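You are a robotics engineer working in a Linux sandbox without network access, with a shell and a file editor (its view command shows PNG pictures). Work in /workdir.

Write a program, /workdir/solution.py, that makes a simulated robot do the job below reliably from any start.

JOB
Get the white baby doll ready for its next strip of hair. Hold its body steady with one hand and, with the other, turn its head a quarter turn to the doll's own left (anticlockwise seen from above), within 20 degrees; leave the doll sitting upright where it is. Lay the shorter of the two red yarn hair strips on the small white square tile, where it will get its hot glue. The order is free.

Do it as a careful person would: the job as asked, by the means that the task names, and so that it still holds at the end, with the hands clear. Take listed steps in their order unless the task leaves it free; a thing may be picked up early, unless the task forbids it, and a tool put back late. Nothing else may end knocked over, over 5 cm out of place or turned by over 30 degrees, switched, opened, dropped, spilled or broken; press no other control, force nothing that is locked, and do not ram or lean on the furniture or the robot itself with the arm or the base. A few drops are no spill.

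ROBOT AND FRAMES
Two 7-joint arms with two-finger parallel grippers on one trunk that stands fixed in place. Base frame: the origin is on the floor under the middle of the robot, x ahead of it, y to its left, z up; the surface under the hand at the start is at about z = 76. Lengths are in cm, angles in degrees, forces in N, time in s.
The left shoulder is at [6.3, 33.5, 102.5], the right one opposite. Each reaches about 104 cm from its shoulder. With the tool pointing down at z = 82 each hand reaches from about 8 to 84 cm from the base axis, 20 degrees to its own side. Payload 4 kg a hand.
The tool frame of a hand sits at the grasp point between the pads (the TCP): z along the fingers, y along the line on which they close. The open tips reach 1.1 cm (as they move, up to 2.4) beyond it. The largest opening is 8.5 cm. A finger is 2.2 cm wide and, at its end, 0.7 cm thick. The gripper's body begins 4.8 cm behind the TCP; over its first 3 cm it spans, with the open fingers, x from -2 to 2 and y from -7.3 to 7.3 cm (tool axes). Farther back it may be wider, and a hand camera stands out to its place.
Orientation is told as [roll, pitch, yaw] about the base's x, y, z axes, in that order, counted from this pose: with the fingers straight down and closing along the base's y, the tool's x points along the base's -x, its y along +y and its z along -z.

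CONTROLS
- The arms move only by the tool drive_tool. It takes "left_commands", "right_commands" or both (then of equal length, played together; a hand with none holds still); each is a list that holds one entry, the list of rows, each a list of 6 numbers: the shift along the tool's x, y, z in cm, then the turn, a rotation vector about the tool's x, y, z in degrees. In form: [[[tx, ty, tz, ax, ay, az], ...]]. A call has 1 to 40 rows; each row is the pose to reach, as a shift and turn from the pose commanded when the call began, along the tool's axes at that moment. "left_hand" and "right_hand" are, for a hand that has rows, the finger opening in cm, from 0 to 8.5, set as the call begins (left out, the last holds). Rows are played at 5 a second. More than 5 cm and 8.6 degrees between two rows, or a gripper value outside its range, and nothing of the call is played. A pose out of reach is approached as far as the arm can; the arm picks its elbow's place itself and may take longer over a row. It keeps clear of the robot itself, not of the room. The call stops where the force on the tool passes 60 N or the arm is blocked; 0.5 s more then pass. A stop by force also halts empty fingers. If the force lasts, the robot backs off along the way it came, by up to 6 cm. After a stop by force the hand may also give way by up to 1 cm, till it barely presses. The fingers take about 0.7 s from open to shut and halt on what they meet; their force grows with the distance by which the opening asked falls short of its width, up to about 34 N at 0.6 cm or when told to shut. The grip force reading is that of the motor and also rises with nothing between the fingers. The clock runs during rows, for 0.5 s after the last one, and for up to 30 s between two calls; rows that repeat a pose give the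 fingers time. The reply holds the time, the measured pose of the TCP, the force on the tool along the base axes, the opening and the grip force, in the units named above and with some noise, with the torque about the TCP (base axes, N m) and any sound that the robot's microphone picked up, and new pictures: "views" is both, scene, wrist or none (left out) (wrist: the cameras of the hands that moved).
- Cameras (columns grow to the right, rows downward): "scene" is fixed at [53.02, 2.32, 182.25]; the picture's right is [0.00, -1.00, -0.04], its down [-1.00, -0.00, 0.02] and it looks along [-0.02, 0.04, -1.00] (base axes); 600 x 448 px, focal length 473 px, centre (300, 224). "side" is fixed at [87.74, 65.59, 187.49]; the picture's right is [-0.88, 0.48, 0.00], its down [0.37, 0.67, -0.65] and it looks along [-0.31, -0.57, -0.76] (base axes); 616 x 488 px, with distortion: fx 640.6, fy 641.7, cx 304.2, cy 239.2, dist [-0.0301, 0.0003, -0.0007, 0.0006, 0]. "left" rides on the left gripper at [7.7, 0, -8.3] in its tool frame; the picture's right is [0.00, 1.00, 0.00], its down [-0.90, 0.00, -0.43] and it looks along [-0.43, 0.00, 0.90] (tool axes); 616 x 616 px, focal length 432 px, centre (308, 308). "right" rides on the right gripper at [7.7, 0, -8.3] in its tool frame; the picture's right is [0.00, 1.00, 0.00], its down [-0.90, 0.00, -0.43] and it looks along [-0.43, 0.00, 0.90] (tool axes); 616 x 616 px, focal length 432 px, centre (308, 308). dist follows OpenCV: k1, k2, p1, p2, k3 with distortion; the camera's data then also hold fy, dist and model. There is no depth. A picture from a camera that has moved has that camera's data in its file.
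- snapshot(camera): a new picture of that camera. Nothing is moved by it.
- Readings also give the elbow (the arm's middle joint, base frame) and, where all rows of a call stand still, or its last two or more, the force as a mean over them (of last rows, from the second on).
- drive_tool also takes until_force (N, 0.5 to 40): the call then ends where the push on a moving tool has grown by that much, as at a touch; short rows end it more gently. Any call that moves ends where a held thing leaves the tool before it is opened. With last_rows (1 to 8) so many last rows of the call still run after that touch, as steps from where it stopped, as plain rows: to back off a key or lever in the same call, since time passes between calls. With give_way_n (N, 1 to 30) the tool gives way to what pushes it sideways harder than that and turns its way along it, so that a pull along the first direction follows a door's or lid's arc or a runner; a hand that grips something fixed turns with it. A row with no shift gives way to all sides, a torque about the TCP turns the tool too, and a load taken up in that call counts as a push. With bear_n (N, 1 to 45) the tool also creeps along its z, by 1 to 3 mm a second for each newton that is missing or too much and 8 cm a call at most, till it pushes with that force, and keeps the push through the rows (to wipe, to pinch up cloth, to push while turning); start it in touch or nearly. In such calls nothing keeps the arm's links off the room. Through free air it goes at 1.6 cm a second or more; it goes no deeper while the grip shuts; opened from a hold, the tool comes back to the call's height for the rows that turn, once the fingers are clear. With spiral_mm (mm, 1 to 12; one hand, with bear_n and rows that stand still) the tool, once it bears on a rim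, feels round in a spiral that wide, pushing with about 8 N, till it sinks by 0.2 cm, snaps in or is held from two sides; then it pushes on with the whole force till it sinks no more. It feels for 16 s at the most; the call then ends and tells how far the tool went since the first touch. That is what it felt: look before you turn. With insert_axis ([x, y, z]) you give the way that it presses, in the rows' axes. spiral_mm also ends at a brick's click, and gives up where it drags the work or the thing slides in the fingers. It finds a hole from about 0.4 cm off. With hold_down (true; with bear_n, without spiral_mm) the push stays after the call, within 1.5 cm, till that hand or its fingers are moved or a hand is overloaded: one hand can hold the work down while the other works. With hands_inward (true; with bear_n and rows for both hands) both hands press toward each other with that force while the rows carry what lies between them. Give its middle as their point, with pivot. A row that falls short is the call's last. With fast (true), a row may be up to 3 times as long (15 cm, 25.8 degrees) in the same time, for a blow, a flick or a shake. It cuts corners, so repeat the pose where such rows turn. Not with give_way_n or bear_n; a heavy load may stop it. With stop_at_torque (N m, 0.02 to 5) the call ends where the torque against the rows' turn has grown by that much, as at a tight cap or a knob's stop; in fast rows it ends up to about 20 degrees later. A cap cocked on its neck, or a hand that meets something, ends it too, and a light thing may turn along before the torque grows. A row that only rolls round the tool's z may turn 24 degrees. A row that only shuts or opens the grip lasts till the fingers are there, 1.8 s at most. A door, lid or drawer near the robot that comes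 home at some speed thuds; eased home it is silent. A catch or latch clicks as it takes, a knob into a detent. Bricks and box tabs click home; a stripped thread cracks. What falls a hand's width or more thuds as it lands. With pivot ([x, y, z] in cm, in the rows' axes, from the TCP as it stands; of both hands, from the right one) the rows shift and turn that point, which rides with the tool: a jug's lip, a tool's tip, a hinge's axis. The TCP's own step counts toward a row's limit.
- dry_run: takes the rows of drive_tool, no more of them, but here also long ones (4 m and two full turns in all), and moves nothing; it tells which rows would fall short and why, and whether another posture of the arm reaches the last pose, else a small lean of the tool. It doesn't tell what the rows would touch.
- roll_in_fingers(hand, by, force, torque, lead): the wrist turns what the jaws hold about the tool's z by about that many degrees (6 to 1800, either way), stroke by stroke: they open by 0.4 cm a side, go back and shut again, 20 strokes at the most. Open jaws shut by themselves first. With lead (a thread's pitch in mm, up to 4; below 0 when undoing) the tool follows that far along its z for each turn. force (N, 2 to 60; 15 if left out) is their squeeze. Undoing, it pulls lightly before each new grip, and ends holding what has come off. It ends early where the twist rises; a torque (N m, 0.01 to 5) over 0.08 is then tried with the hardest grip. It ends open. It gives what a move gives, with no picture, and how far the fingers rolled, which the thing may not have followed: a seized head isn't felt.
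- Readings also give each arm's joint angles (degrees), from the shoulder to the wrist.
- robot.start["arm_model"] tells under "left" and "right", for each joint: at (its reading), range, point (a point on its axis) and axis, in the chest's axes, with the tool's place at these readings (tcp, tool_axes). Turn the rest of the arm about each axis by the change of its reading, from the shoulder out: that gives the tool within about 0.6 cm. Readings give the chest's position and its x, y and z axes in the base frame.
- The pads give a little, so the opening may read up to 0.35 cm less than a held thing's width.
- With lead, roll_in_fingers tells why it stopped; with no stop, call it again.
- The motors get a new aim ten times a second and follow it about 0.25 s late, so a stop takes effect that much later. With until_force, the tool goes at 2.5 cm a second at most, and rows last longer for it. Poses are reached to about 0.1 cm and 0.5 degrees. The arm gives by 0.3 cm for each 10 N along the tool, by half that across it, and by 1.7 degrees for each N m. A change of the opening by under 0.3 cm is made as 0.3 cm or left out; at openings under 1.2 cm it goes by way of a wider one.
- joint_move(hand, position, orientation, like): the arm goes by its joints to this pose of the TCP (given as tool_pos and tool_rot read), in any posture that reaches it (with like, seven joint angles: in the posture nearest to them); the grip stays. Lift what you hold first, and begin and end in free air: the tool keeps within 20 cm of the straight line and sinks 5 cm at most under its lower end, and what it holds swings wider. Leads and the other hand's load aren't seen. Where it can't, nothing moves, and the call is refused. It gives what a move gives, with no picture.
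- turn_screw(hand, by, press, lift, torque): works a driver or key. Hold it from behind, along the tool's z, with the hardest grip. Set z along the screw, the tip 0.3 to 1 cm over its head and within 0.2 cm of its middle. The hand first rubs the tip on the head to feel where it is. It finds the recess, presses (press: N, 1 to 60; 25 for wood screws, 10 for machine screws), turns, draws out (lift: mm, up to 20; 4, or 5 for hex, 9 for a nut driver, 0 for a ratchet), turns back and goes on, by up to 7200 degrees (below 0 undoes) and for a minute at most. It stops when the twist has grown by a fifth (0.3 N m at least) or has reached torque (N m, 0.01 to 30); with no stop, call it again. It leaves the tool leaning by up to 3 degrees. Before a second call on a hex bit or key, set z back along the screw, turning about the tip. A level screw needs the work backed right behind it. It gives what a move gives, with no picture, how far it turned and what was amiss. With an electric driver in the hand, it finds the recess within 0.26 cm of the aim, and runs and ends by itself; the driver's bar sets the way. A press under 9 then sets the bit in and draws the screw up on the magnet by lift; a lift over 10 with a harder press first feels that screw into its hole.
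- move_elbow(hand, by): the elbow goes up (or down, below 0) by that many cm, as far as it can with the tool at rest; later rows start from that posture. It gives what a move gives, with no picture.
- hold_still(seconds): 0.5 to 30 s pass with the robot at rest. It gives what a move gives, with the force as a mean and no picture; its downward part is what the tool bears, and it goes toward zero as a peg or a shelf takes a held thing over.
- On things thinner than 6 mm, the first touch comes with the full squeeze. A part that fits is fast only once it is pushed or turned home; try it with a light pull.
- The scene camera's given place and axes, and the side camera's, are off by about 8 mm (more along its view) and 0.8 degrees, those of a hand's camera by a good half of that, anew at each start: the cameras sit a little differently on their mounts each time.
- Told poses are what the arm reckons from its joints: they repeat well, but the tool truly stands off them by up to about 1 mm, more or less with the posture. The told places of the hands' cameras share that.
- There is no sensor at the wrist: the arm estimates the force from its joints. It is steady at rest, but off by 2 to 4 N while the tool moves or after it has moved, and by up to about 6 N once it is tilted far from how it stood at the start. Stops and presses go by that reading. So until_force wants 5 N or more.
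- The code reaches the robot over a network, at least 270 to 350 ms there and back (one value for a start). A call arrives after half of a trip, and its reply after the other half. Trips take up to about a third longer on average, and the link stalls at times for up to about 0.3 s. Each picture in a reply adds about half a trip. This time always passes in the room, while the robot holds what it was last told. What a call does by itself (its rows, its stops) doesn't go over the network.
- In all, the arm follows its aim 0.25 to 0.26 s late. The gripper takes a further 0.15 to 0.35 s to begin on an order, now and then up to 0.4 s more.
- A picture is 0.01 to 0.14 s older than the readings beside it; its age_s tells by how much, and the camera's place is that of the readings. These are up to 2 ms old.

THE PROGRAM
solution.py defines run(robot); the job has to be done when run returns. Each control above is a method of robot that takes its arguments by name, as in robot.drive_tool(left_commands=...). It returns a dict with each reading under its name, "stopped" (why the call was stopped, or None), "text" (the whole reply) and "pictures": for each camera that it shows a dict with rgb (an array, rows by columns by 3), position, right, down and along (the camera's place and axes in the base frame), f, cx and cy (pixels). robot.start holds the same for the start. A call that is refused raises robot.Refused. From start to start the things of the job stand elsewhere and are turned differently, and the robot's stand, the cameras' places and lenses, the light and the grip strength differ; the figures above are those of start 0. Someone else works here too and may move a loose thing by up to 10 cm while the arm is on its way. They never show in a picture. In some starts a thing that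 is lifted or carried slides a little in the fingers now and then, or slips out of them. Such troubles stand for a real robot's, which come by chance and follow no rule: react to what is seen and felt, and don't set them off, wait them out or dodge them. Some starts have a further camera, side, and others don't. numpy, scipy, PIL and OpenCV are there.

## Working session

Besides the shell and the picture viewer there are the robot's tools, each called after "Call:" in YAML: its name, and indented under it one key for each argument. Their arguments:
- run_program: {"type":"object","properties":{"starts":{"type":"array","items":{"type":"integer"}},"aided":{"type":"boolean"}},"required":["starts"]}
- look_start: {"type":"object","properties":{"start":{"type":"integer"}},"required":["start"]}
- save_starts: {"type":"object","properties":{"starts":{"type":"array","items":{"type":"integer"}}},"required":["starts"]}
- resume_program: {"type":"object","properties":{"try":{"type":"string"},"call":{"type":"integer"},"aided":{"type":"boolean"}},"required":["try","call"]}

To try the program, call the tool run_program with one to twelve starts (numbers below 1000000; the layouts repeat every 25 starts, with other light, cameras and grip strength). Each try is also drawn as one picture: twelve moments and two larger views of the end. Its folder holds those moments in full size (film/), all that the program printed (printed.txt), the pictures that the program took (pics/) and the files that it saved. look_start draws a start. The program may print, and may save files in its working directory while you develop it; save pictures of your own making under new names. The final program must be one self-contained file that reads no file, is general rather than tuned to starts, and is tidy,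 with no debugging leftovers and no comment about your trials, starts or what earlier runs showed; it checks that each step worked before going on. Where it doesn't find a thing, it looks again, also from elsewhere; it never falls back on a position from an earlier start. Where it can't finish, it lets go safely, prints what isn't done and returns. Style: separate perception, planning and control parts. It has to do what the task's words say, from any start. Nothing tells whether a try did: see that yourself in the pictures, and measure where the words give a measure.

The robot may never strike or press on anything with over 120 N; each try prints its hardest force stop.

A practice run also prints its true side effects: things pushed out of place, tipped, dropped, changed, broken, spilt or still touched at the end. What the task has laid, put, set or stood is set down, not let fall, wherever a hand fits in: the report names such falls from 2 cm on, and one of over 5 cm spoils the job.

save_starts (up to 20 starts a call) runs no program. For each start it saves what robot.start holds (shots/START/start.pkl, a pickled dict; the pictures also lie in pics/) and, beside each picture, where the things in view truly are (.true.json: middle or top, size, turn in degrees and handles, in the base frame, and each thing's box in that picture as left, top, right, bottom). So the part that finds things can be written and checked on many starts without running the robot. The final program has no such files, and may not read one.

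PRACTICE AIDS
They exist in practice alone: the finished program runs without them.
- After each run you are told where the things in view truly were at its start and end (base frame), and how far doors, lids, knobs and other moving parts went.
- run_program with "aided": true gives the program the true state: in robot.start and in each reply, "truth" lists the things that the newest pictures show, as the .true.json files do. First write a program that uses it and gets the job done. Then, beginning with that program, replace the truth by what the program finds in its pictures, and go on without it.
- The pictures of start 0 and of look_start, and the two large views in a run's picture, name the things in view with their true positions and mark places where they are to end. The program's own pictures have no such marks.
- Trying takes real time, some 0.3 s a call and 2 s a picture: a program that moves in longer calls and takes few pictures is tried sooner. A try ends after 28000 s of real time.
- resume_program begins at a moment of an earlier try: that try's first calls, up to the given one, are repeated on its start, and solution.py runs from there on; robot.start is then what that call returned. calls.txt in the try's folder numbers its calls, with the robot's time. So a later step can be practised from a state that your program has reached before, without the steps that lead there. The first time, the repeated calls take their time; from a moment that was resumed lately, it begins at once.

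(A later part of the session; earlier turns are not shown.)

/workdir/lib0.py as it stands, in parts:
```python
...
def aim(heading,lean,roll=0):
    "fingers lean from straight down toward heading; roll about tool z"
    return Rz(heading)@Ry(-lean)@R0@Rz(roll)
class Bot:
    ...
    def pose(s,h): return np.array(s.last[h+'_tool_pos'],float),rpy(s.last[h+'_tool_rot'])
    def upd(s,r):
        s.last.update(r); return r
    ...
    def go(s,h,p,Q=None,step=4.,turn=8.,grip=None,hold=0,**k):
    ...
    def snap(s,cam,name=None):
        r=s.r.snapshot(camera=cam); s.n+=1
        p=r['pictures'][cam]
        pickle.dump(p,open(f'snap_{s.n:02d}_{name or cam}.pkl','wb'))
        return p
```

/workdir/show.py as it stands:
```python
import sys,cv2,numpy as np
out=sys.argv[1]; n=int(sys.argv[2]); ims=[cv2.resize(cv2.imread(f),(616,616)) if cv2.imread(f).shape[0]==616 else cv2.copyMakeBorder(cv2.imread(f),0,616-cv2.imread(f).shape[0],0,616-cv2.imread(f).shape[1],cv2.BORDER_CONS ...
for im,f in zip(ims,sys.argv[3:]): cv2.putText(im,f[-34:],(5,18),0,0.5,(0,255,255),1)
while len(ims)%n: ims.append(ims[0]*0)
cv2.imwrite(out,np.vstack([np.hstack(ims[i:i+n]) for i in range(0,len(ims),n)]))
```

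Call:
run_program:
  starts: [0]
  aided: true

```text
start 0: the program ran to its end; ended at 62 s after 34 calls; force stops 0; side effects: none; picture: runs/005_start0/film.png
truly, at the start (base frame, cm): baby doll middle [58.8, -10.0, 79.5], turned -90.0 degrees; doll head middle [59.0, -10.0, 86.0], turned to -0.0 degrees (shut 0.0, open 90.0); yarn hair strip middle [80.3, 3.7, 76.1], its own corners [[79.2, 9.2, 76.1], [77.0, 0.7, 76.1], [83.5, 1.0, 76.1], [84.0, 6.7, 76.1]], 100% lying open; drip tile middle [45.0, 8.0, 76.3], turned -90.0 degrees; doll right arm middle [60.6, -13.5, 80.5], turned to -0.0 degrees (shut 0.0, open 60.0); doll left arm middle [60.6, -6.5, 80.5], turned to -0.0 degrees (shut 0.0, open 60.0); doll right leg middle [61.9, -12.5, 77.1], turned to -0.0 degrees (shut 0.0, open 80.0); doll left leg middle [61.9, -7.5, 77.1], turned to -0.0 degrees (shut 0.0, open 80.0)
truly, at the end (base frame, cm): baby doll middle [59.0, -9.9, 79.5], turned -92.0 degrees; doll head middle [59.2, -9.9, 86.0], turned to 89.4 degrees (shut 0.0, open 90.0); yarn hair strip middle [80.3, 3.7, 76.1], its own corners [[79.2, 9.2, 76.1], [77.0, 0.7, 76.1], [83.5, 1.0, 76.1], [84.0, 6.7, 76.1]], 100% lying open; drip tile middle [45.0, 8.0, 76.3], turned -90.0 degrees; doll right arm middle [60.7, -13.5, 80.5], turned to -0.0 degrees (shut 0.0, open 60.0); doll left arm middle [60.9, -6.5, 80.5], turned to -0.0 degrees (shut 0.0, open 60.0); doll right leg middle [62.0, -12.6, 77.1], turned to 0.0 degrees (shut 0.0, open 80.0); doll left leg middle [62.2, -7.5, 77.1], turned to 0.0 degrees (shut 0.0, open 80.0); silicone finger cap middle [59.8, 10.8, 76.7], turned 161.0 degrees; silicone finger cap middle [65.0, 12.3, 76.7], turned -137.0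 degrees; moss bag middle [67.9, -31.0, 77.0]; glue trimming middle [75.2, -21.2, 76.1], its own corners [[73.8, -19.9, 76.1], [75.3, -21.8, 76.1], [76.4, -22.0, 76.1], [76.5, -21.3, 76.1]], 100% lying open; glue trimming middle [78.2, -18.6, 76.1], its own corners [[77.9, -18.2, 76.1], [77.9, -19.0, 76.1], [78.5, -19.4, 76.1], [78.5, -17.9, 76.1]], 100% lying open; display base middle [60.0, -43.5, 76.6], turned -90.0 degrees; silicone finger cap middle [68.0, 20.1, 76.7], turned -161.0 degrees; yarn end middle [76.2, 14.0, 76.1], its own corners [[75.2, 15.8, 76.1], [76.6, 11.9, 76.1], [76.9, 12.0, 76.1], [76.3, 14.7, 76.1]], 100% lying open
truly, parts that move: doll head turns from 0 (shut) to 90 (open) degrees: -0 at the start, -0.5 to 89.5 on the way, 89.4 at the end; doll right arm turns from 0 (shut) to 60 (open) degrees: -0 at the start, -0 to -0 on the way, -0 at the end; doll left arm turns from 0 (shut) to 60 (open) degrees: -0 at the start, -0 to -0 on the way, -0 at the end; doll right leg turns from 0 (shut) to 80 (open) degrees: -0 at the start, -0 to 0.1 on the way, 0 at the end; doll left leg turns from 0 (shut) to 80 (open) degrees: -0 at the start, -0 to -0 on the way, 0 at the end
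: ([60.7, -13.5, 80.5], -0.0, None, None), 'doll left arm': ([60.9, -6.5, 80.5], -0.0, None, None), 'doll right leg': ([62.0, -12.6, 77.2], 0.1, None, None), 'doll left leg': ([62.2, -7.5, 77.1], -0.0, None, None)}
right -> [ 59.  -10.   87.3] err 0.19 0.5 q [14.3, 46.2, -18.0, 71.3, 14.7, 64.5, -3.5] F [-2.5, -1.1, 16.5] gap 5.6 33.8 t 48.0 None
[-0.14, -0.07, 0.04] [0.45, 0.79, 0.62] [4.5, -3.9, 1.7]
   TRUTH {'baby doll': ([59.0, -9.9, 79.5], None, -92.0, 0), 'doll head': ([59.1, -9.9, 86.0], 74.3, None, None), 'doll right arm': ([60.7, -13.4, 80.5], -0.0, None, None), 'doll left arm': ([60.9, -6.5, 80.5], -0.0, None, None), 'doll right leg': ([62.0, -12.6, 77.2], 0.1, None, None), 'doll left leg': ([62.2, -7.5, 77.1], -0.0, None, None)}
right -> [ 59.  -10.   87.3] err 0.25 0.1 q [11.5, 47.1, -23.4, 71.0, 18.8, 65.3, 9.1] F [-1.8, -2.6, 17.3] gap 5.6 33.1 t 50.3 None
[-0.28, -0.16, 0.1] [0.5, 0.87, 0.54] [5.4, -3.5, 1.4]
   TRUTH {'baby doll': ([59.0, -9.9, 79.5], None, -92.0, 0), 'doll head': ([59.2, -9.9, 86.0], 89.5, None, None), 'doll right arm': ([60.7, -13.4, 80.5], -0.0, None, None), 'doll left arm': ([60.9, -6.5, 80.5], -0.0, None, None), 'doll right leg': ([62.0, -12.6, 77.2], 0.1, None, None), 'doll left leg': ([62.2, -7.5, 77.1], -0.0, None, None)}
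right -> [ 59.  -10.   87.3] err 1.33 0.8 q [11.8, 48.3, -23.3, 71.6, 18.6, 64.4, 8.8] F [1.3, 1.8, -0.4] gap 8.53 0.1 t 53.9 None
right -> [ 59. -10. 100.] err 0.10 0.4 q [12.2, 41.5, -24.3, 57.5, 15.5, 83.8, 12.5] F [-0.3, 0.5, -1.5] gap 8.53 0.1 t 55.7 None
   TRUTH {'baby doll': ([59.0, -9.9, 79.5], None, -92.0, 1), 'doll head': ([59.1, -9.9, 86.0], 89.4, None, None), 'doll right arm': ([60.7, -13.4, 80.6], -0.0, None, None), 'doll left arm': ([60.9, -6.5, 80.5], -0.0, None, None), 'doll right leg': ([62.0, -12.6, 77.2], 0.1, None, None), 'doll left leg': ([62.2, -7.5, 77.2], -0.0, None, None)}
left -> [ 57.2 -10.   78.4] err 0.04 0.2 q [50.2, 64.8, -17.3, 94.9, 112.8, 67.0, -151.5] F [4.0, -4.0, 1.5] gap 8.53 0.0 t 58.9 None
left -> [ 50. -10.  82.] err 0.06 0.2 q [55.4, 59.5, -20.6, 102.5, 106.7, 72.8, -153.9] F [3.0, -4.1, 0.8] gap 8.53 0.0 t 60.9 None
   TRUTH {'baby doll': ([59.0, -9.9, 79.5], None, -92.0, 0), 'doll head': ([59.2, -9.9, 86.0], 89.4, None, None), 'doll right arm': ([60.7, -13.5, 80.5], -0.0, None, None), 'doll left arm': ([60.9, -6.5, 80.5], -0.0, None, None), 'doll right leg': ([62.0, -12.6, 77.1], 0.0, None, None), 'doll left leg': ([62.2, -7.5, 77.1], 0.0, None, None)}
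```

```bash
cd /workdir; P=runs/005_start0/pics; cut -c1-170 runs/005_start0/printed.txt; python3 show.py v/a.png 4 $(ls $P/*.png | grep -v 000_); python3 -c "
import cv2;im=cv2.imread('v/a.png');cv2.imwrite('v/a.png',cv2.resize(im,None,fx=.65,fy=.65,interpolation=cv2.INTER_AREA))"
```

```text
right -> [ 57. -35. 105.] err 0.06 0.3 q [-15.9, 30.6, -24.7, 67.4, 12.3, 84.8, 63.0] F [0.1, 2.2, -0.3] gap 8.53 0.1 t 3.5 None
right -> [ 61. -30. 103.] err 0.05 0.4 q [4.1, 34.1, 1.9, 62.0, -0.8, 83.6, -47.3] F [-2.1, -0.4, -1.1] gap 8.53 0.1 t 7.3 None
left -> [ 49.  -2. 103.] err 0.05 0.1 q [44.8, 35.2, 11.9, 60.5, -6.9, 85.1, 55.5] F [-0.2, -0.3, -0.3] gap 8.53 0.0 t 10.6 None
left -> [ 49. -10.  97.] err 0.03 0.2 q [83.5, 38.0, 45.3, 84.6, -4.9, 45.9, -47.2] F [1.8, -2.0, -0.7] gap 8.53 0.1 t 13.8 None
left -> [ 48. -10.  86.] err 0.03 0.3 q [56.3, 54.1, -22.7, 104.8, 103.0, 73.9, -150.8] F [4.0, -3.2, 1.2] gap 8.53 0.1 t 19.1 None
left -> [ 52. -10.  80.] err 0.06 0.2 q [54.2, 62.3, -19.4, 100.1, 109.0, 71.6, -154.1] F [4.3, -3.8, 0.5] gap 8.53 0.1 t 20.5 None
left -> [ 57.2 -10.   78.4] err 0.11 0.5 q [50.2, 64.8, -17.2, 95.0, 112.8, 67.0, -150.9] F [3.8, -4.1, 0.3] gap 8.53 0.0 t 22.6 None
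   TRUTH {'baby doll': ([58.8, -10.0, 79.5], None, -90.0, 0), 'doll head': ([59.0, -10.0, 86.0], -0.0, None, None), 'doll left arm': ([60.6, -6.5, 80.5], -0.0, None, None
left -> [ 57.2 -10.   78.4] err 0.11 0.2 q [50.3, 64.9, -17.3, 94.9, 113.1, 66.9, -151.5] F [4.2, -4.7, 1.9] gap 6.64 0.1 t 24.7 None
left -> [ 57.2 -10.   78.4] err 0.03 0.1 q [50.3, 64.9, -17.3, 94.8, 112.7, 67.0, -151.3] F [4.5, -5.3, 0.6] gap 5.4 34.1 t 27.0 None
   TRUTH {'baby doll': ([59.0, -9.9, 79.5], None, -92.0, 0), 'doll head': ([59.2, -9.9, 86.0], -0.0, None, None), 'doll right arm': ([60.7, -13.5, 80.6], -0.0, None, None
right -> [ 59. -10. 100.] err 0.10 0.4 q [23.0, 39.1, -0.7, 58.4, 0.4, 82.2, -68.8] F [-0.1, 0.0, -0.5] gap 8.53 0.1 t 29.6 None
right -> [ 59.  -10.   87.3] err 0.07 0.3 q [23.0, 44.9, -0.4, 71.7, 0.0, 63.4, -68.5] F [-0.4, 1.4, 0.6] gap 8.53 0.1 t 32.7 None
right -> [ 59.  -10.   87.3] err 0.22 0.2 q [23.0, 44.7, -0.4, 71.6, 0.1, 63.6, -68.4] F [-1.3, 2.7, 0.2] gap 5.6 34.0 t 36.5 None
   TRUTH {'baby doll': ([58.9, -10.0, 79.5], None, -92.0, 0), 'doll head': ([59.1, -10.0, 86.0], -0.5, None, None), 'doll right arm': ([60.7, -13.5, 80.5], -0.0, None, No
right -> [ 59.  -10.   87.3] err 0.21 0.5 q [21.5, 44.7, -3.8, 71.9, 3.3, 63.2, -55.5] F [2.5, 1.0, 3.1] gap 5.6 33.9 t 39.1 None
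[0.09, 0.29, 0.02] [0.44, 0.72, 0.69] [2.9, -6.4, 1.0]
   TRUTH {'baby doll': ([58.9, -10.0, 79.5], None, -92.0, 1), 'doll head': ([59.1, -9.9, 86.0], 14.7, None, None), 'doll right arm': ([60.6, -13.5, 80.6], -0.0, None, Non
right -> [ 59.  -10.   87.3] err 0.20 0.1 q [19.4, 45.2, -7.5, 71.2, 5.9, 64.1, -42.3] F [-0.7, 2.2, 8.1] gap 5.6 33.7 t 41.3 None
[-0.09, -0.09, 0.12] [0.43, 0.88, 0.54] [2.9, -5.6, 1.5]
   TRUTH {'baby doll': ([59.0, -10.0, 79.5], None, -92.0, 0), 'doll head': ([59.1, -10.0, 86.0], 29.5, None, None), 'doll right arm': ([60.7, -13.5, 80.5], -0.0, None, No
right -> [ 59.  -10.   87.3] err 0.20 0.1 q [17.7, 45.5, -11.0, 71.1, 8.8, 64.3, -29.4] F [-0.9, 0.8, 9.7] gap 5.6 33.4 t 43.5 None
[0.0, 0.0, 0.1] [0.42, 0.86, 0.6] [3.5, -5.1, 1.6]
   TRUTH {'baby doll': ([59.0, -9.9, 79.5], None, -92.0, 0), 'doll head': ([59.2, -9.9, 86.0], 44.5, None, None), 'doll right arm': ([60.7, -13.5, 80.5], -0.0, None, None
right -> [ 59.  -10.   87.3] err 0.20 0.1 q [15.9, 45.8, -14.6, 71.2, 11.7, 64.3, -16.3] F [-1.3, 0.1, 13.4] gap 5.6 33.5 t 45.7 None
[-0.08, 0.2, 0.09] [0.44, 0.86, 0.63] [4.3, -4.6, 1.5]
   TRUTH {'baby doll': ([59.0, -9.9, 79.5], None, -92.0, 0), 'doll head': ([59.2, -9.9, 86.0], 59.5, None, None), 'doll right arm': ([60.7, -13.5, 80.5], -0.0, None, None
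right -> [ 59.  -10.   87.3] err 0.19 0.5 q [14.3, 46.2, -18.0, 71.3, 14.7, 64.5, -3.5] F [-2.5, -1.1, 16.5] gap 5.6 33.8 t 48.0 None
[-0.14, -0.07, 0.04] [0.45, 0.79, 0.62] [4.5, -3.9, 1.7]
   TRUTH {'baby doll': ([59.0, -9.9, 79.5], None, -92.0, 0), 'doll head': ([59.1, -9.9, 86.0], 74.3, None, None), 'doll right arm': ([60.7, -13.4, 80.5], -0.0, None, None
right -> [ 59.  -10.   87.3] err 0.25 0.1 q [11.5, 47.1, -23.4, 71.0, 18.8, 65.3, 9.1] F [-1.8, -2.6, 17.3] gap 5.6 33.1 t 50.3 None
[-0.28, -0.16, 0.1] [0.5, 0.87, 0.54] [5.4, -3.5, 1.4]
   TRUTH {'baby doll': ([59.0, -9.9, 79.5], None, -92.0, 0), 'doll head': ([59.2, -9.9, 86.0], 89.5, None, None), 'doll right arm': ([60.7, -13.4, 80.5], -0.0, None, None
right -> [ 59.  -10.   87.3] err 1.33 0.8 q [11.8, 48.3, -23.3, 71.6, 18.6, 64.4, 8.8] F [1.3, 1.8, -0.4] gap 8.53 0.1 t 53.9 None
right -> [ 59. -10. 100.] err 0.10 0.4 q [12.2, 41.5, -24.3, 57.5, 15.5, 83.8, 12.5] F [-0.3, 0.5, -1.5] gap 8.53 0.1 t 55.7 None
   TRUTH {'baby doll': ([59.0, -9.9, 79.5], None, -92.0, 1), 'doll head': ([59.1, -9.9, 86.0], 89.4, None, None), 'doll right arm': ([60.7, -13.4, 80.6], -0.0, None, None
left -> [ 57.2 -10.   78.4] err 0.04 0.2 q [50.2, 64.8, -17.3, 94.9, 112.8, 67.0, -151.5] F [4.0, -4.0, 1.5] gap 8.53 0.0 t 58.9 None
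left -> [ 50. -10.  82.] err 0.06 0.2 q [55.4, 59.5, -20.6, 102.5, 106.7, 72.8, -153.9] F [3.0, -4.1, 0.8] gap 8.53 0.0 t 60.9 None
   TRUTH {'baby doll': ([59.0, -9.9, 79.5], None, -92.0, 0), 'doll head': ([59.2, -9.9, 86.0], 89.4, None, None), 'doll right arm': ([60.7, -13.5, 80.5], -0.0, None, None
```

View /workdir/v/a.png

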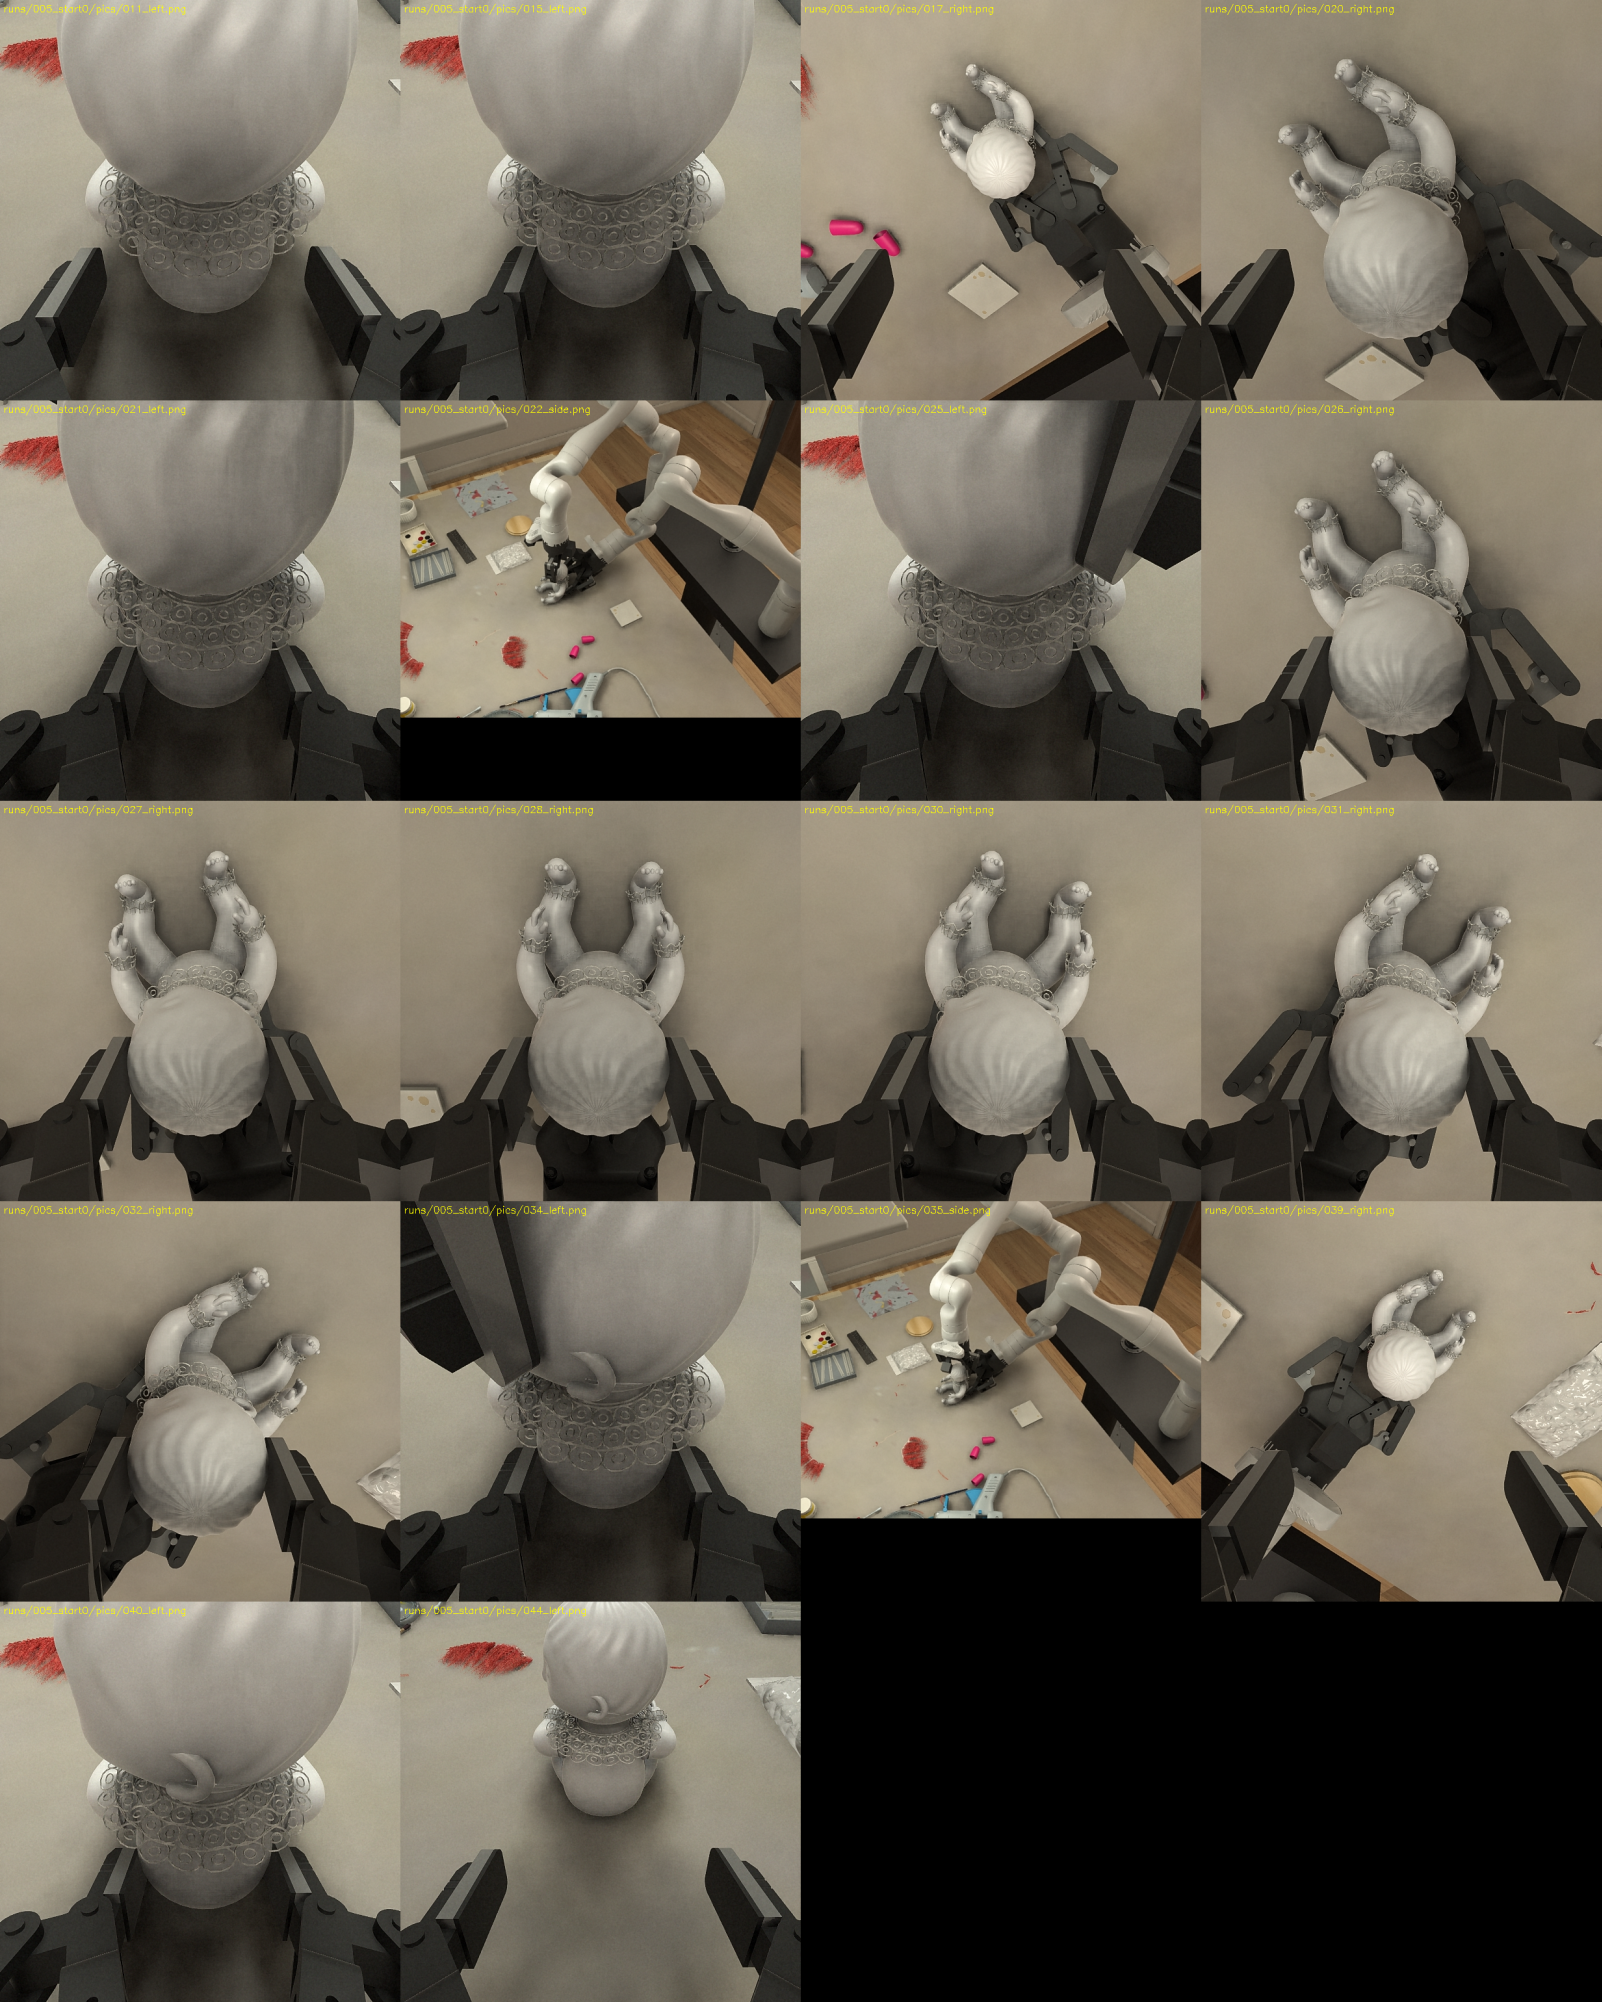

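```bash
cd /workdir; cat lib0.py > solution.py; cat >> solution.py <<'E'
def tr(b):
    T={t['name']:t for t in b.last['truth']}
    print('   TRUTH',T.get('yarn hair strip'))
def rel(b,h,rows,**k):
    r=b.upd(b.r.drive_tool(**{h+'_commands':[rows]},**k))
    print('rel',r[h+'_tool_pos'],'F',r[h+'_wrist_force'],'gap',r[h+'_finger_gap'],r[h+'_grasp_force'],'t',r['clock'],r['stopped'])
    return r
def run(robot):
    b=Bot(robot)
    T={t['name']:t for t in robot.start['truth']}
    S=np.array(T['yarn hair strip']['centre']); L=np.array(T['drip tile']['centre'])
    Q=aim(-15,20)
    b.go('left',[S[0]-8,S[1]+3,95],Q)
    b.go('left',[S[0]-2,S[1],84],Q); b.snap('left')
    tip=Q@[1.1,0,2.3]
    b.go('left',S-tip+[0,0,1.2]-Q@[-1.1,0,0]*0,Q,grip=3.0,hold=2); b.snap('left')
    d=Q.T@[0,0,-1]
    r=rel(b,'left',[[*map(float,d*0.25*i),0,0,0] for i in range(1,10)],until_force=6); print(r['text'][:300])
    r=rel(b,'left',[[0]*6]*3)
    r=rel(b,'left',[[0]*6]*8,left_hand=0,bear_n=8); b.snap('left'); tr(b)
    p,_=b.pose('left')
    b.go('left',p+[0,0,2],Q,step=.5); b.snap('left'); tr(b)
    b.go('left',p+[-3,0,10],Q,step=2); b.snap('left'); b.snap('side'); tr(b)
    Q2=aim(-45,0)
    b.go('left',L+[0,0,12],Q2,step=3); b.snap('left'); b.snap('side'); tr(b)
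    b.go('left',L+[0,0,3.2],Q2,step=1); b.snap('left'); tr(b)
    r=rel(b,'left',[[0]*6]*5,left_hand=3.5); b.snap('left'); tr(b)
    b.go('left',L+[0,0,12],Q2,step=2); b.snap('left'); b.snap('side');tr(b)
E
```

```text
(no output)
```

Call:
run_program:
  starts: [0]
  aided: true

```text
start 0: the program ran to its end; ended at 39 s after 24 calls; force stops 0; side effects: none; picture: runs/006_start0/film.png
truly, at the start (base frame, cm): baby doll middle [58.8, -10.0, 79.5], turned -90.0 degrees; doll head middle [59.0, -10.0, 86.0], turned to -0.0 degrees (shut 0.0, open 90.0); yarn hair strip middle [80.3, 3.7, 76.1], its own corners [[79.2, 9.2, 76.1], [77.0, 0.7, 76.1], [83.5, 1.0, 76.1], [84.0, 6.7, 76.1]], 100% lying open; drip tile middle [45.0, 8.0, 76.3], turned -90.0 degrees; doll right arm middle [60.6, -13.5, 80.5], turned to -0.0 degrees (shut 0.0, open 60.0); doll left arm middle [60.6, -6.5, 80.5], turned to -0.0 degrees (shut 0.0, open 60.0); doll right leg middle [61.9, -12.5, 77.1], turned to -0.0 degrees (shut 0.0, open 80.0); doll left leg middle [61.9, -7.5, 77.1], turned to -0.0 degrees (shut 0.0, open 80.0)
truly, at the end (base frame, cm): baby doll middle [58.8, -10.0, 79.5], turned -90.0 degrees; doll head middle [59.0, -10.0, 86.0], turned to -0.0 degrees (shut 0.0, open 90.0); yarn hair strip middle [43.9, 9.3, 77.0], its own corners [[46.6, 12.1, 78.3], [40.2, 8.4, 76.3], [45.4, 5.6, 76.7], [46.8, 9.2, 76.7]], 79% lying open; drip tile middle [45.0, 8.0, 76.3], turned -90.0 degrees; silicone finger cap middle [59.8, 10.8, 76.7], turned 161.0 degrees; doll left arm middle [60.6, -6.5, 80.5], turned to -0.0 degrees (shut 0.0, open 60.0); silicone finger cap middle [65.0, 12.3, 76.7], turned -137.0 degrees; doll left leg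 middle [61.9, -7.5, 77.1], turned to -0.0 degrees (shut 0.0, open 80.0); doll right arm middle [60.6, -13.5, 80.5], turned to -0.0 degrees (shut 0.0, open 60.0); silicone finger cap middle [68.0, 20.1, 76.7], turned -161.0 degrees; doll right leg middle [61.9, -12.5, 77.1], turned to -0.0 degrees (shut 0.0, open 80.0); glue gun trigger middle [71.3, 25.0, 77.7], turned to -0.0 degrees (shut 0.0, open 17.0); yarn end middle [76.2, 14.0, 76.1], its own corners [[75.2, 15.8, 76.1], [76.6, 11.9, 76.1], [76.9, 12.0, 76.1], [76.3, 14.7, 76.1]], 100% lying open; hot glue gun middle [72.9, 24.2, 77.7], turned -30.0 degrees; glue gun switch middle [72.2, 29.4, 79.5], slid to 0.8 (shut 0.0, open 0.8); loaded glue stick middle [68.3, 33.7, 77.7], slid to 0.0 (shut 0.0, open 11.0)
truly, parts that move: doll head turns from 0 (shut) to 90 (open) degrees: -0 at the start, -0 to -0 on the way, -0 at the end; doll right arm turns from 0 (shut) to 60 (open) degrees: -0 at the start, -0 to -0 on the way, -0 at the end; doll left arm turns from 0 (shut) to 60 (open) degrees: -0 at the start, -0 to -0 on the way, -0 at the end; doll right leg turns from 0 (shut) to 80 (open) degrees: -0 at the start, -0 to -0 on the way, -0 at the end; doll left leg turns from 0 (shut) to 80 (open) degrees: -0 at the start, -0 to -0 on the way, -0 at the end; glue gun stand turns from 70 (shut) to 0 (open) degrees: 0 at the start, 0 to 0 on the way, 0 at the end; glue gun trigger turns from 0 (shut) to 17 (open) degrees: -0 at the start, -0 to -0 on the way, -0 at the end; glue gun switch slides from 0 (shut) to 8 (open) mm: 8 at the start, 8 to 8 on the way, 8 at the end
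6.1], [77.8, 2.1, 76.2], [84.1, 1.6, 76.2], [83.6, 5.9, 76.1]], 'lies_open': 0.82}
left -> [81.   3.4 80.8] err 0.97 0.5 q [21.5, 70.8, -3.5, 32.9, 7.0, 57.2, 170.0] F [0.3, -1.6, -0.7] gap 0.28 10.5 t 21.6 None
   TRUTH {'name': 'yarn hair strip', 'centre': [80.5, 3.9, 76.5], 'corners': [[84.6, 3.3, 77.1], [81.5, 7.4, 76.1], [77.2, 3.9, 76.4], [80.9, -0.2, 76.1]], 'top_z': 78.1, 'own_corners': [[78.2, 7.4, 76.1], [77.8, 2.3, 76.1], [84.1, 2.1, 76.8], [83.4, 6.3, 76.1]], 'lies_open': 0.83}
left -> [78.   3.4 88.8] err 0.07 0.3 q [22.2, 60.6, -4.3, 39.2, 7.8, 60.8, 168.6] F [1.5, -2.5, 0.2] gap 0.28 10.4 t 24.1 None
   TRUTH {'name': 'yarn hair strip', 'centre': [77.9, 3.5, 84.3], 'corners': [[81.8, 2.9, 86.0], [75.2, 5.0, 86.0], [74.8, 4.7, 84.9], [81.2, 1.9, 85.9]], 'top_z': 87.1, 'own_corners': [[75.5, 4.9, 82.1], [75.6, 3.9, 83.6], [81.2, 1.9, 85.9], [80.6, 3.3, 82.9]], 'lies_open': 0.28}
left -> [45.   8.  88.3] err 0.22 0.1 q [4.0, 39.2, -45.4, 96.2, 32.0, 58.4, 164.7] F [1.4, 1.3, -1.3] gap 0.24 10.4 t 28.5 None
   TRUTH {'name': 'yarn hair strip', 'centre': [44.1, 9.6, 84.1], 'corners': [[47.2, 6.7, 84.4], [43.0, 12.6, 82.8], [42.3, 10.7, 83.8], [46.6, 6.0, 85.1]], 'top_z': 87.1, 'own_corners': [[43.0, 12.6, 82.8], [42.4, 11.3, 84.2], [45.8, 6.3, 84.3], [45.7, 8.3, 81.8]], 'lies_open': 0.29}
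left -> [45.   8.  79.5] err 0.11 0.1 q [7.9, 46.7, -39.6, 100.9, 39.3, 47.1, 158.6] F [0.6, -0.6, 2.4] gap 0.24 10.7 t 32.2 None
   TRUTH {'name': 'yarn hair strip', 'centre': [44.0, 9.1, 77.2], 'corners': [[47.6, 7.9, 77.3], [45.1, 11.7, 77.5], [41.3, 9.5, 76.8], [44.5, 6.0, 76.7]], 'top_z': 78.5, 'own_corners': [[45.3, 11.4, 78.0], [41.3, 9.5, 76.8], [45.4, 6.0, 76.7], [46.1, 8.6, 76.7]], 'lies_open': 0.53}
rel [44.94, 7.94, 79.57] F [0.7, -0.4, 0.8] gap 3.56 0.0 t 35.2 None
   TRUTH {'name': 'yarn hair strip', 'centre': [43.9, 9.2, 77.0], 'corners': [[47.8, 8.1, 77.1], [46.5, 12.6, 77.2], [40.2, 9.9, 76.2], [43.3, 5.3, 77.0]], 'top_z': 78.3, 'own_corners': [[46.6, 12.2, 78.2], [40.1, 8.2, 76.3], [45.3, 5.6, 76.7], [46.8, 9.2, 76.7]], 'lies_open': 0.81}
left -> [45.   8.  88.3] err 0.07 0.1 q [3.8, 39.5, -46.2, 96.0, 32.5, 58.7, 164.1] F [1.1, 0.1, -0.5] gap 3.56 0.0 t 37.6 None
   TRUTH {'name': 'yarn hair strip', 'centre': [43.9, 9.3, 77.0], 'corners': [[47.9, 8.1, 77.2], [46.6, 12.5, 77.3], [40.2, 10.1, 76.2], [43.4, 5.5, 77.2]], 'top_z': 78.3, 'own_corners': [[46.6, 12.1, 78.3], [40.2, 8.4, 76.3], [45.4, 5.6, 76.7], [46.8, 9.2, 76.7]], 'lies_open': 0.79}
```

```bash
cd /workdir; P=runs/006_start0/pics; cut -c1-150 runs/006_start0/printed.txt | head -22; cat > sm.sh <<'E'
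#!/bin/bash
# sm.sh scale cols files...
s=$1; n=$2; shift; shift
python3 show.py v/a.png $n "$@"; python3 -c "
import cv2;im=cv2.imread('v/a.png');cv2.imwrite('v/a.png',cv2.resize(im,None,fx=$s,fy=$s,interpolation=cv2.INTER_AREA))"
E
chmod +x sm.sh; ./sm.sh .7 4 $(ls $P/*.png | grep -v 000_)
```

```text
left -> [72.3  6.7 95. ] err 0.05 0.1 q [21.6, 46.2, -2.4, 57.7, 5.2, 56.4, 170.0] F [1.3, -2.1, -0.7] gap 8.53 0.0 t 3.1 None
left -> [78.3  3.7 84. ] err 0.09 0.2 q [22.1, 62.5, -2.8, 43.9, 6.4, 53.9, 169.3] F [-0.2, -1.6, -2.3] gap 8.53 0.1 t 4.9 None
left -> [80.5  3.6 79.8] err 0.08 0.5 q [21.7, 69.5, -2.9, 36.0, 6.5, 54.8, 169.4] F [1.2, -0.7, 0.4] gap 2.95 0.0 t 7.6 None
rel [80.68, 3.57, 78.74] F [0.1, -1.3, 0.7] gap 2.95 0.5 t 10.7 stopped in row 9 (left hand): the force on the tool changed by as much as was asked; t
clock: 10.7
left_tool_pos: [80.68, 3.57, 78.74]
left_tool_rot: [-0.1, -20.3, -14.5]
left_wrist_force: [0.1, -1.3, 0.7]
left_moment: [0.29, 0.18, -0.02]
left_finger_gap: 2.95
left_grasp_force: 0.5
left_joint angles: [21.6, 70.1, -3.1, 36.7, 6.8, 53.2, 169.3]
left_elbow: [42.98, 18.9, 116.79]
right_to
rel [80.57, 3.59, 78.72] F [1.0, -1.4, 1.1] gap 2.95 0.0 t 12.1 None
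rel [81.05, 3.4, 78.75] F [-0.5, -2.6, 8.4] gap 0.28 10.9 t 19.4 None
   TRUTH {'name': 'yarn hair strip', 'centre': [80.7, 3.7, 76.2], 'corners': [[84.6, 4.0, 76.1], [78.8, 7.5, 76.1], [77.3, 3.2, 76.3], [80.7, -0.6, 76
left -> [81.   3.4 80.8] err 0.97 0.5 q [21.5, 70.8, -3.5, 32.9, 7.0, 57.2, 170.0] F [0.3, -1.6, -0.7] gap 0.28 10.5 t 21.6 None
   TRUTH {'name': 'yarn hair strip', 'centre': [80.5, 3.9, 76.5], 'corners': [[84.6, 3.3, 77.1], [81.5, 7.4, 76.1], [77.2, 3.9, 76.4], [80.9, -0.2, 76
left -> [78.   3.4 88.8] err 0.07 0.3 q [22.2, 60.6, -4.3, 39.2, 7.8, 60.8, 168.6] F [1.5, -2.5, 0.2] gap 0.28 10.4 t 24.1 None
   TRUTH {'name': 'yarn hair strip', 'centre': [77.9, 3.5, 84.3], 'corners': [[81.8, 2.9, 86.0], [75.2, 5.0, 86.0], [74.8, 4.7, 84.9], [81.2, 1.9, 85.
left -> [45.   8.  88.3] err 0.22 0.1 q [4.0, 39.2, -45.4, 96.2, 32.0, 58.4, 164.7] F [1.4, 1.3, -1.3] gap 0.24 10.4 t 28.5 None
```

View /workdir/v/a.png

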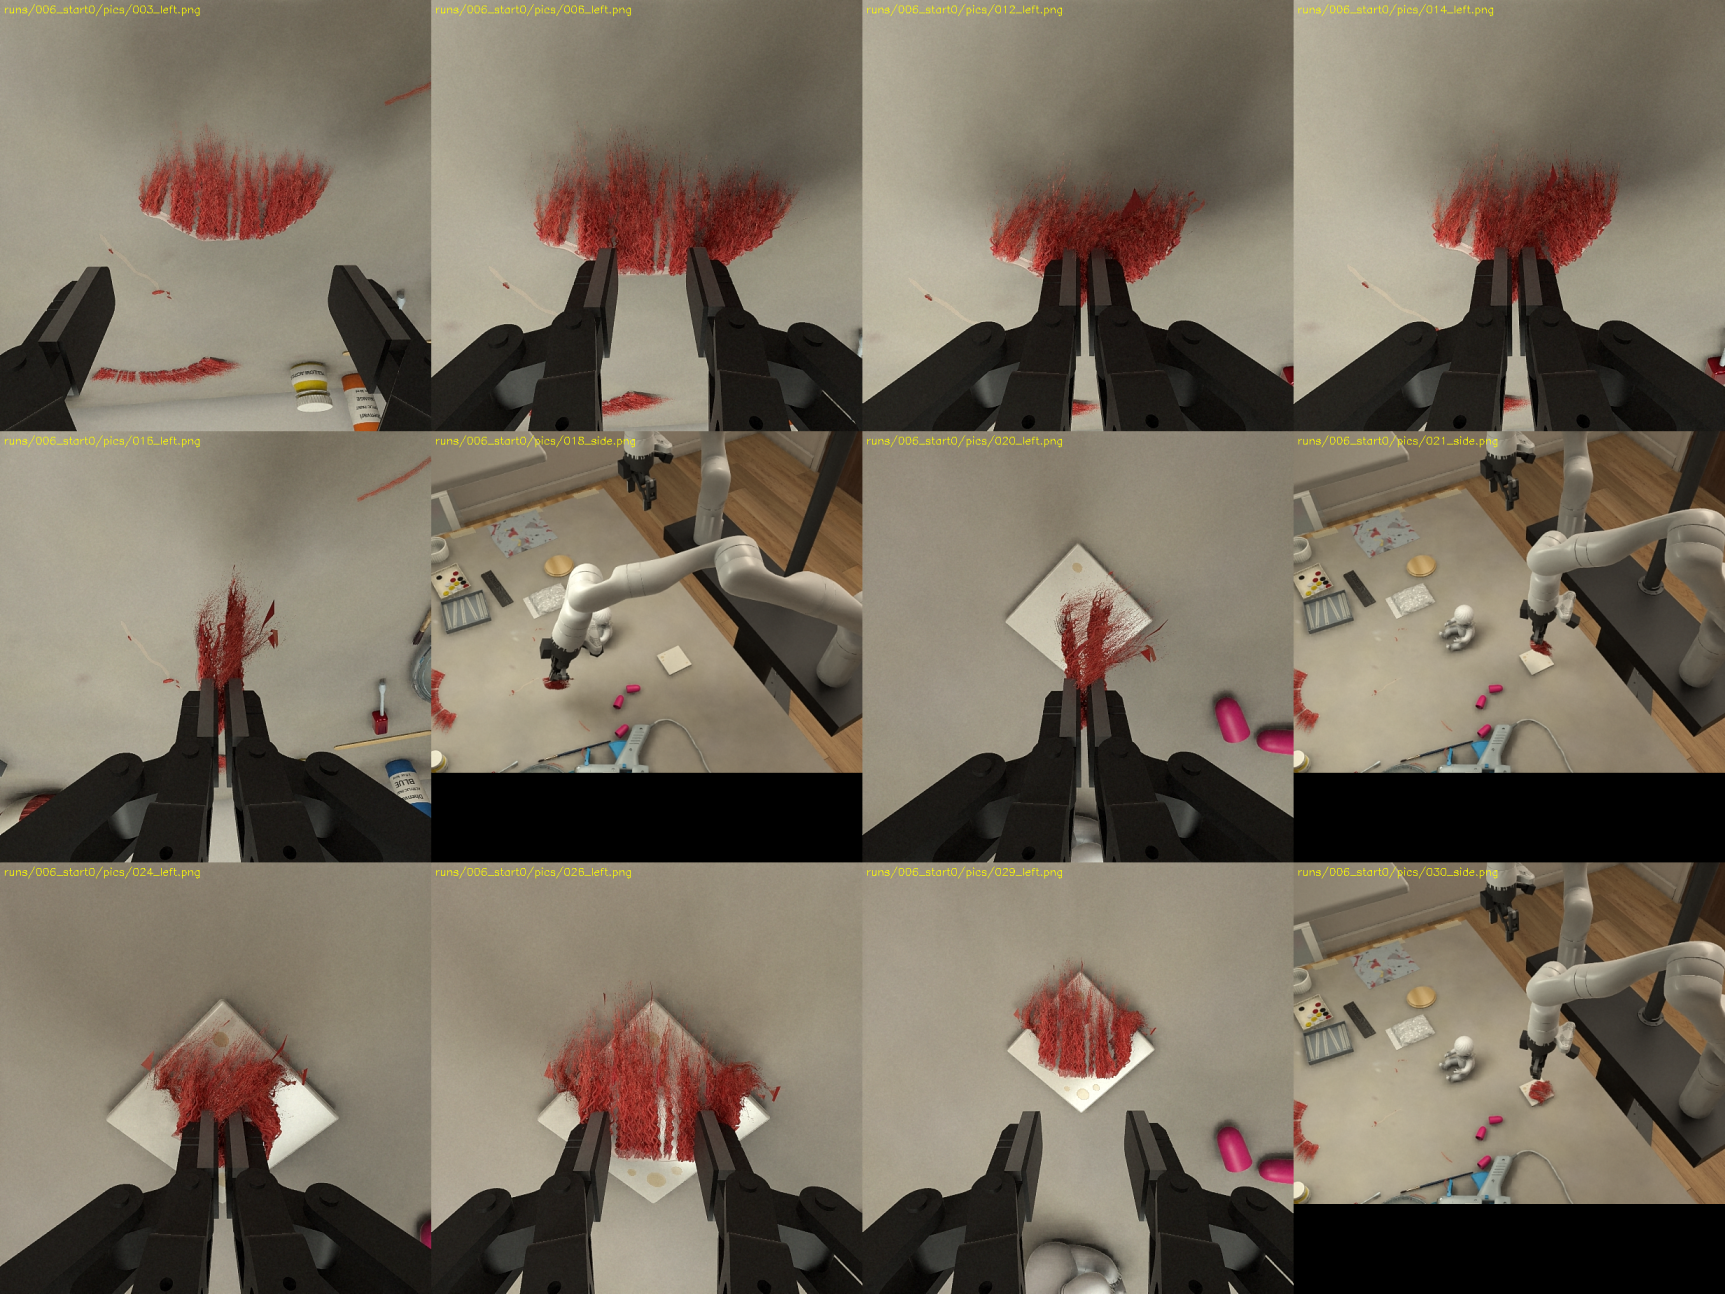

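```bash
cd /workdir; cat > exp_common.py <<'E'
def tr(b):
    T={t['name']:t for t in b.last['truth']}
    s=T.get('yarn hair strip')
    if s: print('   TRUTH',s['centre'],s['top_z'],s['own_corners'],s['lies_open'])
def rel(b,h,rows,**k):
    r=b.upd(b.r.drive_tool(**{h+'_commands':[rows]},**k))
    print('rel',r[h+'_tool_pos'],'F',r[h+'_wrist_force'],'gap',r[h+'_finger_gap'],r[h+'_grasp_force'],'t',r['clock'],r['stopped'])
    return r
def snap(b,c):
    r=b.r.snapshot(camera=c); b.last['truth']=r['truth']; b.n+=1
    pickle.dump(r['pictures'][c],open(f'snap_{b.n:02d}_{c}.pkl','wb'))
def u(a): return np.array([np.cos(np.radians(a)),np.sin(np.radians(a)),0])
E
cat lib0.py exp_common.py > solution.py; cat >> solution.py <<'E'
def run(robot):
    b=Bot(robot)
    T={t['name']:t for t in robot.start['truth']}
    S=np.array(T['yarn hair strip']['centre']); L=np.array(T['drip tile']['centre'])
    Q=aim(-5,20)
    G=S+u(85)*3.0
    b.go('left',[S[0]-8,S[1]+3,95],Q)
    tip=Q@[1.1,0,2.3]
    b.go('left',G-tip+[0,0,.8],Q,grip=2.2,hold=2); snap(b,'left')
    d=Q.T@[0,0,-1]
    r=rel(b,'left',[[*map(float,d*0.2*i),0,0,0] for i in range(1,8)],until_force=6)
    r=rel(b,'left',[[0]*6]*8,left_hand=0,bear_n=8); snap(b,'left'); tr(b)
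    p,_=b.pose('left')
    b.go('left',p+[0,-2,5],Q,step=1); snap(b,'left'); tr(b)
    b.go('left',p+[-3,-3,12],Q,step=2); snap(b,'left'); snap(b,'side'); tr(b)
    Q2=aim(-45,20); D=u(45); tip=Q2@[1.1,0,2.3]; top=L+[0,0,.3]
    b.go('left',top-tip-5.5*D+[0,0,11],Q2,step=3,hold=3); snap(b,'left'); snap(b,'side'); tr(b)
    b.go('left',top-tip-5*D+[0,0,7.5],Q2,step=1); snap(b,'left'); tr(b)
    b.go('left',top-tip-1*D+[0,0,4.5],Q2,step=1); snap(b,'left'); tr(b)
    b.go('left',top-tip+2.3*D+[0,0,0.5],Q2,step=1); snap(b,'left'); tr(b)
    r=rel(b,'left',[[0]*6]*5,left_hand=2.5); snap(b,'left'); tr(b)
    b.go('left',L+[0,0,12],Q2,step=2); snap(b,'left'); snap(b,'side');tr(b)
E
```

```text
(no output)
```

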